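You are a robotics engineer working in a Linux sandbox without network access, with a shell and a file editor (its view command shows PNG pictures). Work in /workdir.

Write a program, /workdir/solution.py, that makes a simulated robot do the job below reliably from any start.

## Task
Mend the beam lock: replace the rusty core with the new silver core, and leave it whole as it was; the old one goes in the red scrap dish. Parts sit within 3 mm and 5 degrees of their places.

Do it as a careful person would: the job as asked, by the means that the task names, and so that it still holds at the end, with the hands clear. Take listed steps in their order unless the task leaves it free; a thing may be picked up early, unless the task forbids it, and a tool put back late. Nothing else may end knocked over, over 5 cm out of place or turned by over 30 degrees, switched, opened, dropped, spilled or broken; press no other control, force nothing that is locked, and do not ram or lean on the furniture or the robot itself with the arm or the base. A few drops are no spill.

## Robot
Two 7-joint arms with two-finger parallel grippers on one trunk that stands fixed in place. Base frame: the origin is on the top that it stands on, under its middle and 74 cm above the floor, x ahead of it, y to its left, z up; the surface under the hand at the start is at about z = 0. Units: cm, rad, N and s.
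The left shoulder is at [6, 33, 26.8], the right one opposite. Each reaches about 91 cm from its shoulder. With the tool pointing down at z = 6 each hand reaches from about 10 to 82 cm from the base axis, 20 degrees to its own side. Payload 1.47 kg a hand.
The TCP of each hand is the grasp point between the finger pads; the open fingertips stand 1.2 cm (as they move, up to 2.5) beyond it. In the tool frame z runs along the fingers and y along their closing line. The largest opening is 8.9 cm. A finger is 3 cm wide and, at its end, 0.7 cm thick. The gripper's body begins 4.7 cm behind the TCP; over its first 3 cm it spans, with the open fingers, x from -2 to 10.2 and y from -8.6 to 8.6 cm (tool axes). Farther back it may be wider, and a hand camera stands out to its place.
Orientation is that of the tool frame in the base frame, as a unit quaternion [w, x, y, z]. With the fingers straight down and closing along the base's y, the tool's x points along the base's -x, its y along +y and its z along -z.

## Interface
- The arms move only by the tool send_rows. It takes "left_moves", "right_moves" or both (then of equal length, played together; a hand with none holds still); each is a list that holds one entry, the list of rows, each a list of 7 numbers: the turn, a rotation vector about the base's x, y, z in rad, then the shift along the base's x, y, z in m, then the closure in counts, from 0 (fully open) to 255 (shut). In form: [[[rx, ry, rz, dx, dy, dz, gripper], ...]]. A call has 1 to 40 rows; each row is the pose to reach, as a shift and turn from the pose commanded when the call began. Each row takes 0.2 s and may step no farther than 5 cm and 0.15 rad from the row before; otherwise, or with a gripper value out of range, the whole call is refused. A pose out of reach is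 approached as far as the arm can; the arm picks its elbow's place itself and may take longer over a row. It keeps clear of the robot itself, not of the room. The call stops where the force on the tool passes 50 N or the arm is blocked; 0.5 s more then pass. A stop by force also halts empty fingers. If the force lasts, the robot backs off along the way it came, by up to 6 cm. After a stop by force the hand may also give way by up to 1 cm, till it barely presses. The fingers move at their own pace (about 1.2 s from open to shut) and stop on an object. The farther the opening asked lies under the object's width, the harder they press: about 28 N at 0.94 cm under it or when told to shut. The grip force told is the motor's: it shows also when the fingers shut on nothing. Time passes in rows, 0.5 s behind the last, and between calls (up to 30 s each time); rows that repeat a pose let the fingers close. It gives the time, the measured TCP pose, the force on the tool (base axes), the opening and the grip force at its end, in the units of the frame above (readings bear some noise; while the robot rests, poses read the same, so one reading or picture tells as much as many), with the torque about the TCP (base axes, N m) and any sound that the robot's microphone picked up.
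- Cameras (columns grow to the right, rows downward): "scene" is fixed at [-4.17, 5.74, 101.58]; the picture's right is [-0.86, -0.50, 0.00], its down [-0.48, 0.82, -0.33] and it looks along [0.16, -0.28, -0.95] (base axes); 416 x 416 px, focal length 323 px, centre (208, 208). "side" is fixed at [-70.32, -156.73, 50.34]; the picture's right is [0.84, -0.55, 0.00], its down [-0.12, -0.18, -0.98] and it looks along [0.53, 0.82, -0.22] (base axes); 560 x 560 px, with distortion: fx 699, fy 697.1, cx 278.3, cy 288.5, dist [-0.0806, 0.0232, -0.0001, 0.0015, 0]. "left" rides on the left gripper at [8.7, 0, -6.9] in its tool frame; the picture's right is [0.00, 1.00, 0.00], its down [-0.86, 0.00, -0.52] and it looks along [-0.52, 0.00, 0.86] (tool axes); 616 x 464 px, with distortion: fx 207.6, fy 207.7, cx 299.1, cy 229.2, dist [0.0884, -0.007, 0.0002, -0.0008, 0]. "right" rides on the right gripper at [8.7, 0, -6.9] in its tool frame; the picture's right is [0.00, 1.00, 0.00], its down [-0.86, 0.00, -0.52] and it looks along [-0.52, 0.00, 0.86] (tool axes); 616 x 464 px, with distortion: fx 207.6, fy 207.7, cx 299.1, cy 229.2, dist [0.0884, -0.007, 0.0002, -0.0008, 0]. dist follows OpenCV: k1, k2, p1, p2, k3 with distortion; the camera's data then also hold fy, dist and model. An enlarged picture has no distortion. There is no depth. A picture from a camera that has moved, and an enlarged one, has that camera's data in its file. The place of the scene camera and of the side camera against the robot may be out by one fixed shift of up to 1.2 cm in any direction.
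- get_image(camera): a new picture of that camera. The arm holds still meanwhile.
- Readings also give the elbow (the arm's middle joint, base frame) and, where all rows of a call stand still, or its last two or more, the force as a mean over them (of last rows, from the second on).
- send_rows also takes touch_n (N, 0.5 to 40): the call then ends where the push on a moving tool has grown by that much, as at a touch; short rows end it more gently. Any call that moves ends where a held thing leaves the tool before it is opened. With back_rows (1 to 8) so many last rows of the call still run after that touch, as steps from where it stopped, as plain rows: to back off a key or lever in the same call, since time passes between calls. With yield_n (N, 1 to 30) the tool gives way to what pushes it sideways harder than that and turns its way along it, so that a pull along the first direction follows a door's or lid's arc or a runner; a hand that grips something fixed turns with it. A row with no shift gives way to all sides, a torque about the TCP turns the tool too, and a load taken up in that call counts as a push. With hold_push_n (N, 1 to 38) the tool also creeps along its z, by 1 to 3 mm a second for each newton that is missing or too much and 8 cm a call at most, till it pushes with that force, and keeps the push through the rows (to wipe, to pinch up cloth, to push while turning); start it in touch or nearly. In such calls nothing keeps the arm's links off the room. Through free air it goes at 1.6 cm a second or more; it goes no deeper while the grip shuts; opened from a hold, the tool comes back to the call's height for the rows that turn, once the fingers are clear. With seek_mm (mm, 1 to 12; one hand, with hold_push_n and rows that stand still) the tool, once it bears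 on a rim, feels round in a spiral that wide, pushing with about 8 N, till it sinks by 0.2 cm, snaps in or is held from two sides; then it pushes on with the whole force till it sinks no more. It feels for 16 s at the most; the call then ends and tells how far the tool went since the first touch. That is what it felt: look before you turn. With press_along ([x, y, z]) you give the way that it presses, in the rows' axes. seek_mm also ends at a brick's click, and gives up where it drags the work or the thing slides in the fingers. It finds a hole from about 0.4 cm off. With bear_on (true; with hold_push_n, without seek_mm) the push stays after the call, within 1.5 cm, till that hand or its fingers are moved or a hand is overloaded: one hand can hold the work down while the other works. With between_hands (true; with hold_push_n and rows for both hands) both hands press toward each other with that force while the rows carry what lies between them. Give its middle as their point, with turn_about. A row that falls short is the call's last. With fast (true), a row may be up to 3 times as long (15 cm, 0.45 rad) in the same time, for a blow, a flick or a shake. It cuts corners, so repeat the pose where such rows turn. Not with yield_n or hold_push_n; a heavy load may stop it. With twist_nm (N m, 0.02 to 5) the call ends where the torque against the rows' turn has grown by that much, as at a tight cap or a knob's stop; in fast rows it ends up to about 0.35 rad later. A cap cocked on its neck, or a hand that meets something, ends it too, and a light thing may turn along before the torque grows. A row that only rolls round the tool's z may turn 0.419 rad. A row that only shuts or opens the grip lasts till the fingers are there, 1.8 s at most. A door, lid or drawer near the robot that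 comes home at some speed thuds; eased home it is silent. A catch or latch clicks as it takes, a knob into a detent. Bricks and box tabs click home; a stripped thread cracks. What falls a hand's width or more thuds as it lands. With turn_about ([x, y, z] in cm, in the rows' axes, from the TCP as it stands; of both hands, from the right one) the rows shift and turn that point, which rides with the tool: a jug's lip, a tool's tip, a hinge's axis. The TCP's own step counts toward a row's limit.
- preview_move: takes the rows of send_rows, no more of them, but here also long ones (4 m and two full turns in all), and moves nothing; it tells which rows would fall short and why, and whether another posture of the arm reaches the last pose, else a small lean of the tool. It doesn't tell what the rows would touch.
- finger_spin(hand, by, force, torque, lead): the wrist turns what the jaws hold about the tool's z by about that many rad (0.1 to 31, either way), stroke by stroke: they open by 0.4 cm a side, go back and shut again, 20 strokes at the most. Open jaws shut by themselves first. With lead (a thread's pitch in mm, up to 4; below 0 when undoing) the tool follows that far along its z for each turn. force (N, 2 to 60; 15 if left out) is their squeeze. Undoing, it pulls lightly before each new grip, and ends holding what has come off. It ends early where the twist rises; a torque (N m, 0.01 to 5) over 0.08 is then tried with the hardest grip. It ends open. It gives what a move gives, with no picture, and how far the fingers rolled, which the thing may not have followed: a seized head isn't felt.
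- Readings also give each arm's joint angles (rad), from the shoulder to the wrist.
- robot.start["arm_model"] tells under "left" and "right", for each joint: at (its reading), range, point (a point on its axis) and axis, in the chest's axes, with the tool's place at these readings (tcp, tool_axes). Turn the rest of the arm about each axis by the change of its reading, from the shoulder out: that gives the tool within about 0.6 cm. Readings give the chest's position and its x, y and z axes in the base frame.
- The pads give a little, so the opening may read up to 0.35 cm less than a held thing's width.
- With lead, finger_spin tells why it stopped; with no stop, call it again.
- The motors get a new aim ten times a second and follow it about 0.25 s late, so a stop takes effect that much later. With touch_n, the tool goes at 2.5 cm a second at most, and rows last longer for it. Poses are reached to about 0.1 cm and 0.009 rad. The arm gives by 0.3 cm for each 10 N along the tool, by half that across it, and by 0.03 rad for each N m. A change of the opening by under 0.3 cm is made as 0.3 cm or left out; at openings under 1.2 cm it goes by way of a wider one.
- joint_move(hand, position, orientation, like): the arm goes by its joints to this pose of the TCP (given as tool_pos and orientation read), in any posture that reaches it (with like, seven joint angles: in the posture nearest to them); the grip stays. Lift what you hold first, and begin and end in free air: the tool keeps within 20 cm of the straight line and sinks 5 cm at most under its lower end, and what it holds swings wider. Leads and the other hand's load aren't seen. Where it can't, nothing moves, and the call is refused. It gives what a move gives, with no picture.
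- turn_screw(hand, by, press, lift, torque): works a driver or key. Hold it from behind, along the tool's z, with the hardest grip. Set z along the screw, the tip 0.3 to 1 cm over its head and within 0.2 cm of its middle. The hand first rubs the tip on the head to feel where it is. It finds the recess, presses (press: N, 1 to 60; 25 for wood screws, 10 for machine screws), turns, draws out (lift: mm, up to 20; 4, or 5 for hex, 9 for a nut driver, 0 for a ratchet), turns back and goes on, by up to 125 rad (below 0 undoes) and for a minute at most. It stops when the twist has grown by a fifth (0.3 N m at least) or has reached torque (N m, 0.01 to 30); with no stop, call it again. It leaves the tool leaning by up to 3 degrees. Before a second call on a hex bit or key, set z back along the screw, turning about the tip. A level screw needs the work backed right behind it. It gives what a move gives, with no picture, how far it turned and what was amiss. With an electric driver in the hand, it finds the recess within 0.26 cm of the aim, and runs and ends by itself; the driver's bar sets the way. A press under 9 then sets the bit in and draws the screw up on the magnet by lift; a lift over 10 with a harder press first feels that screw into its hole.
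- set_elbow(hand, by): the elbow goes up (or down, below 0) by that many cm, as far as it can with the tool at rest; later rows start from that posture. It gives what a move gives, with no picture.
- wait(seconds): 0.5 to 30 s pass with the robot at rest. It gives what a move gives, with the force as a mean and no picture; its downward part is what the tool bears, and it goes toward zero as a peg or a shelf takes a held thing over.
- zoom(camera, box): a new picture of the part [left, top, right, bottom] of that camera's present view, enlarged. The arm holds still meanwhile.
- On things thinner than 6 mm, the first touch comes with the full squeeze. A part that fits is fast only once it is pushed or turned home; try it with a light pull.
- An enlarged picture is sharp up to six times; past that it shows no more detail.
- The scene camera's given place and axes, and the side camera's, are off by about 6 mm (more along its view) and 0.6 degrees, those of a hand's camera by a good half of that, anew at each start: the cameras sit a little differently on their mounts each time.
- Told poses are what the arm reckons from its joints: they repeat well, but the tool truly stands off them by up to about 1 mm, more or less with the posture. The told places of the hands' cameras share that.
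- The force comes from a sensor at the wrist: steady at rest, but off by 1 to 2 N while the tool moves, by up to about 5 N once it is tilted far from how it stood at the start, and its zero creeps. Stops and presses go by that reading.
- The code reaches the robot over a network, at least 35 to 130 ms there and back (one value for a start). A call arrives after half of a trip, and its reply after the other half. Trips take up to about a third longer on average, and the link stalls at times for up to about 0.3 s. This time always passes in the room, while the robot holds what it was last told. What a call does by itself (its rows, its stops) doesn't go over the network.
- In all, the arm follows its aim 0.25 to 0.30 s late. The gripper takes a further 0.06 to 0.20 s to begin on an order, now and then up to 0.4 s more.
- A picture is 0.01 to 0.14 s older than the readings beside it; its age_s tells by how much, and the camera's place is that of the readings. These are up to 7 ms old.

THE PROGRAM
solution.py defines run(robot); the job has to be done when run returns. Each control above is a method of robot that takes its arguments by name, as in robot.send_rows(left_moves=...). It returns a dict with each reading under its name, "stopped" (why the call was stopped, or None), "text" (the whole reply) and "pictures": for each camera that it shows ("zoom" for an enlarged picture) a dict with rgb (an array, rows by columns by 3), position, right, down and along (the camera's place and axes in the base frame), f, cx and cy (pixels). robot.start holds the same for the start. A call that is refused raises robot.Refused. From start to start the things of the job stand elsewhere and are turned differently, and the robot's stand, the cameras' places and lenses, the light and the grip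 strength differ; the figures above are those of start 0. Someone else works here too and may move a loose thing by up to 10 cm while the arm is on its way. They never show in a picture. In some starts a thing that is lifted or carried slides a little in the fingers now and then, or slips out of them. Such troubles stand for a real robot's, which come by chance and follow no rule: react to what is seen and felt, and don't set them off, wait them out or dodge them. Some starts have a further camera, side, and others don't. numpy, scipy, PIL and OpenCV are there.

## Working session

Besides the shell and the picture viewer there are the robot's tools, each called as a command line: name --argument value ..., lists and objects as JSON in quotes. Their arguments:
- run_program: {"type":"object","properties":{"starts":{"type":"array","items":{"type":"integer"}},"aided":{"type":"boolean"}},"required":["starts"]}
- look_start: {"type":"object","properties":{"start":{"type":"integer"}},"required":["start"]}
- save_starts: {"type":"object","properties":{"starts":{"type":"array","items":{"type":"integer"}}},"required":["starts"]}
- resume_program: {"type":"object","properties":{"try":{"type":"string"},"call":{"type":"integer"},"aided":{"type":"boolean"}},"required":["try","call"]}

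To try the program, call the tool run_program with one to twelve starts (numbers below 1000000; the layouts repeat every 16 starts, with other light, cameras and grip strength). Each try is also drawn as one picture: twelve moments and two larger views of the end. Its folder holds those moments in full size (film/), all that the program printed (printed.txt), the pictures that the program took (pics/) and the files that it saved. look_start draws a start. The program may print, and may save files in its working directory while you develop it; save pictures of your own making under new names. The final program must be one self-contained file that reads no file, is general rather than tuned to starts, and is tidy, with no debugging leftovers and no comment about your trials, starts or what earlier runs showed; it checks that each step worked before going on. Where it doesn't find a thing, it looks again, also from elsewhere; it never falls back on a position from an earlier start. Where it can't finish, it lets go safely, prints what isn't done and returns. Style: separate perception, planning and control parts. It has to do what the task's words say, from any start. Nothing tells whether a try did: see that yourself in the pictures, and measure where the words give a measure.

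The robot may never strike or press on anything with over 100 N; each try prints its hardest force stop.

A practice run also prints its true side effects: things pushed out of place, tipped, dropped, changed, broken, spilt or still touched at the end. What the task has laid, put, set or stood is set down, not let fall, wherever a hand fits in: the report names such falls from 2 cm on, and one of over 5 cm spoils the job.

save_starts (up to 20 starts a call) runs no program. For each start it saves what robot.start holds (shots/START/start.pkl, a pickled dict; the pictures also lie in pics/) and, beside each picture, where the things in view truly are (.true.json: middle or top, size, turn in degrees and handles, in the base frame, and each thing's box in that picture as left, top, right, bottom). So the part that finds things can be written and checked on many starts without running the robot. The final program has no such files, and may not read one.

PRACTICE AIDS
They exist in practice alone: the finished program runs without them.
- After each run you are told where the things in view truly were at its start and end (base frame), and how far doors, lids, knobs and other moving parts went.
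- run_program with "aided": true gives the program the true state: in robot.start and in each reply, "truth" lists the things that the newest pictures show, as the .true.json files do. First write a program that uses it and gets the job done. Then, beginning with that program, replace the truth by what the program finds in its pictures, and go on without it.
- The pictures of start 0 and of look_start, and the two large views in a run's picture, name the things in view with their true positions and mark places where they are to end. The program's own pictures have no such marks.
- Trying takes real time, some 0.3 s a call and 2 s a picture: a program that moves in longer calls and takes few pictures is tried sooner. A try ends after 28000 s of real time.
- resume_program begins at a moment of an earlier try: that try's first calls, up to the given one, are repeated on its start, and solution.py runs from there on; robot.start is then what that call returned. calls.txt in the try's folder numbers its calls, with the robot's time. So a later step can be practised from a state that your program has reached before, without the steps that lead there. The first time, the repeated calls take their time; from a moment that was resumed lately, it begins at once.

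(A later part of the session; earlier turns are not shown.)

View /workdir/dev/m1.png

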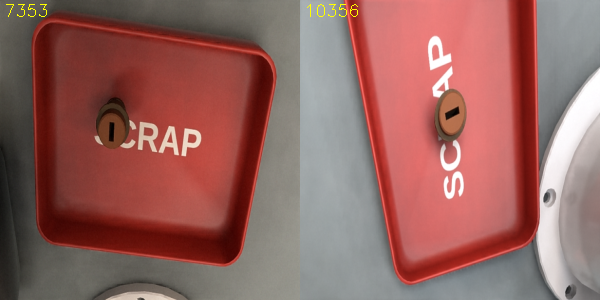

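View /workdir/dev/m.png

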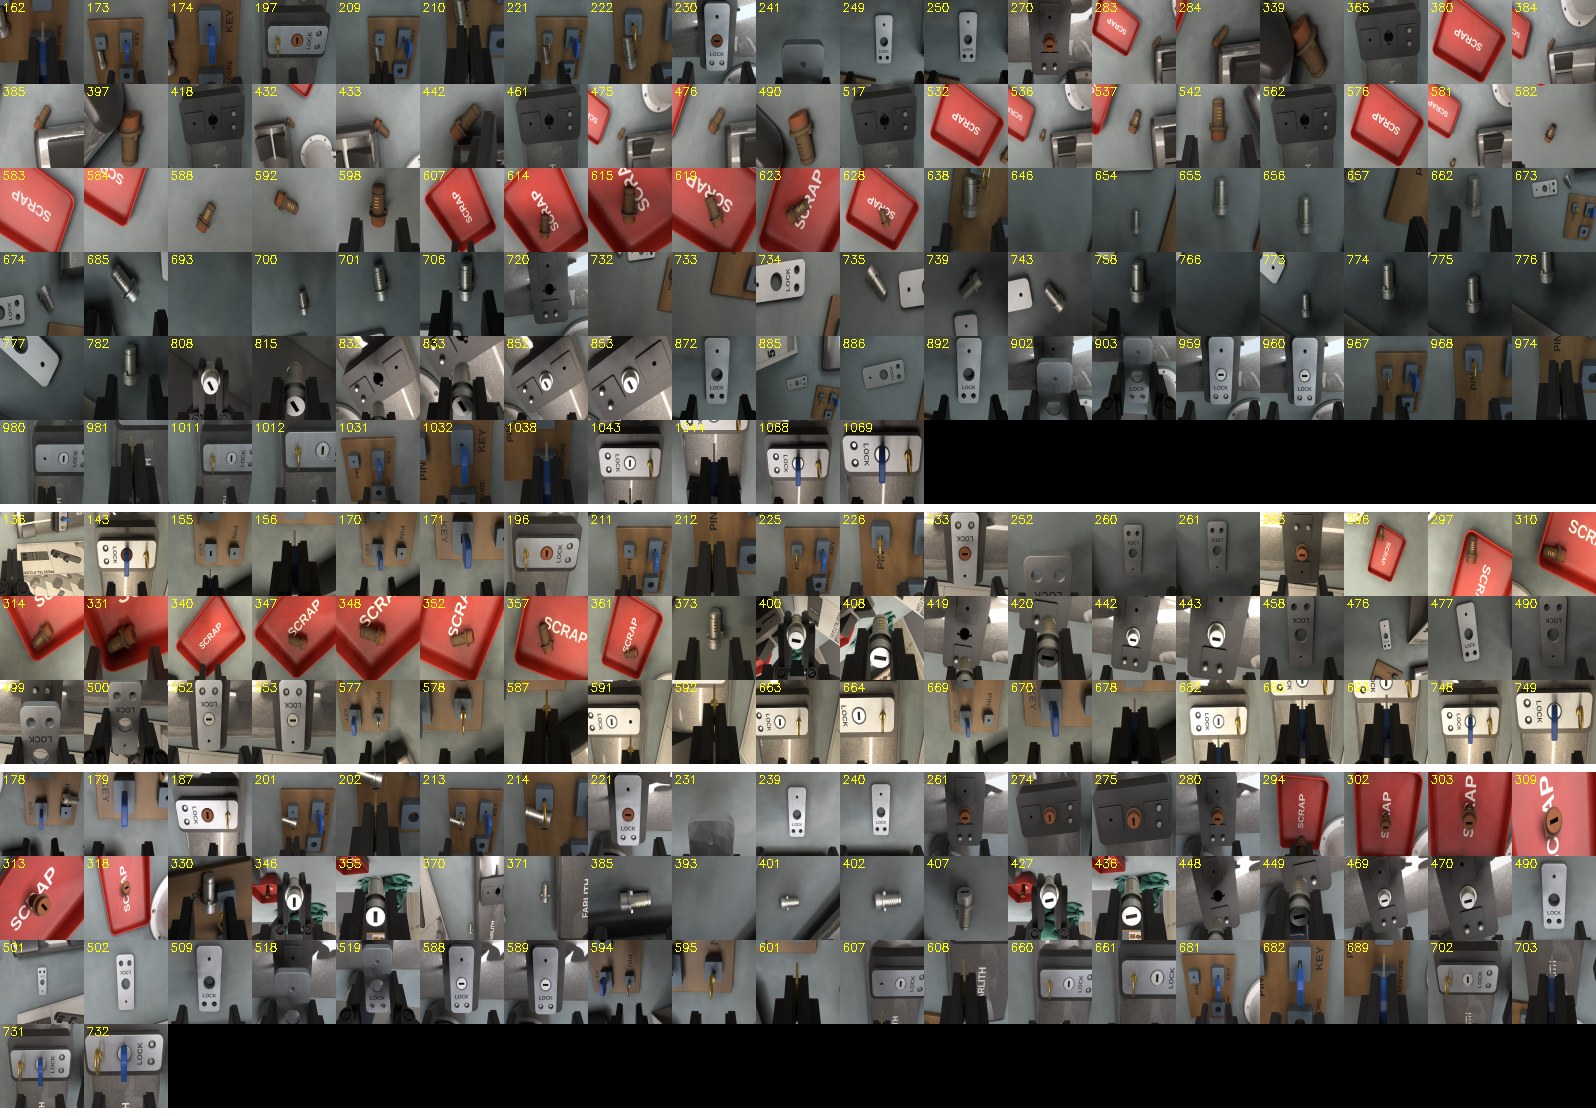

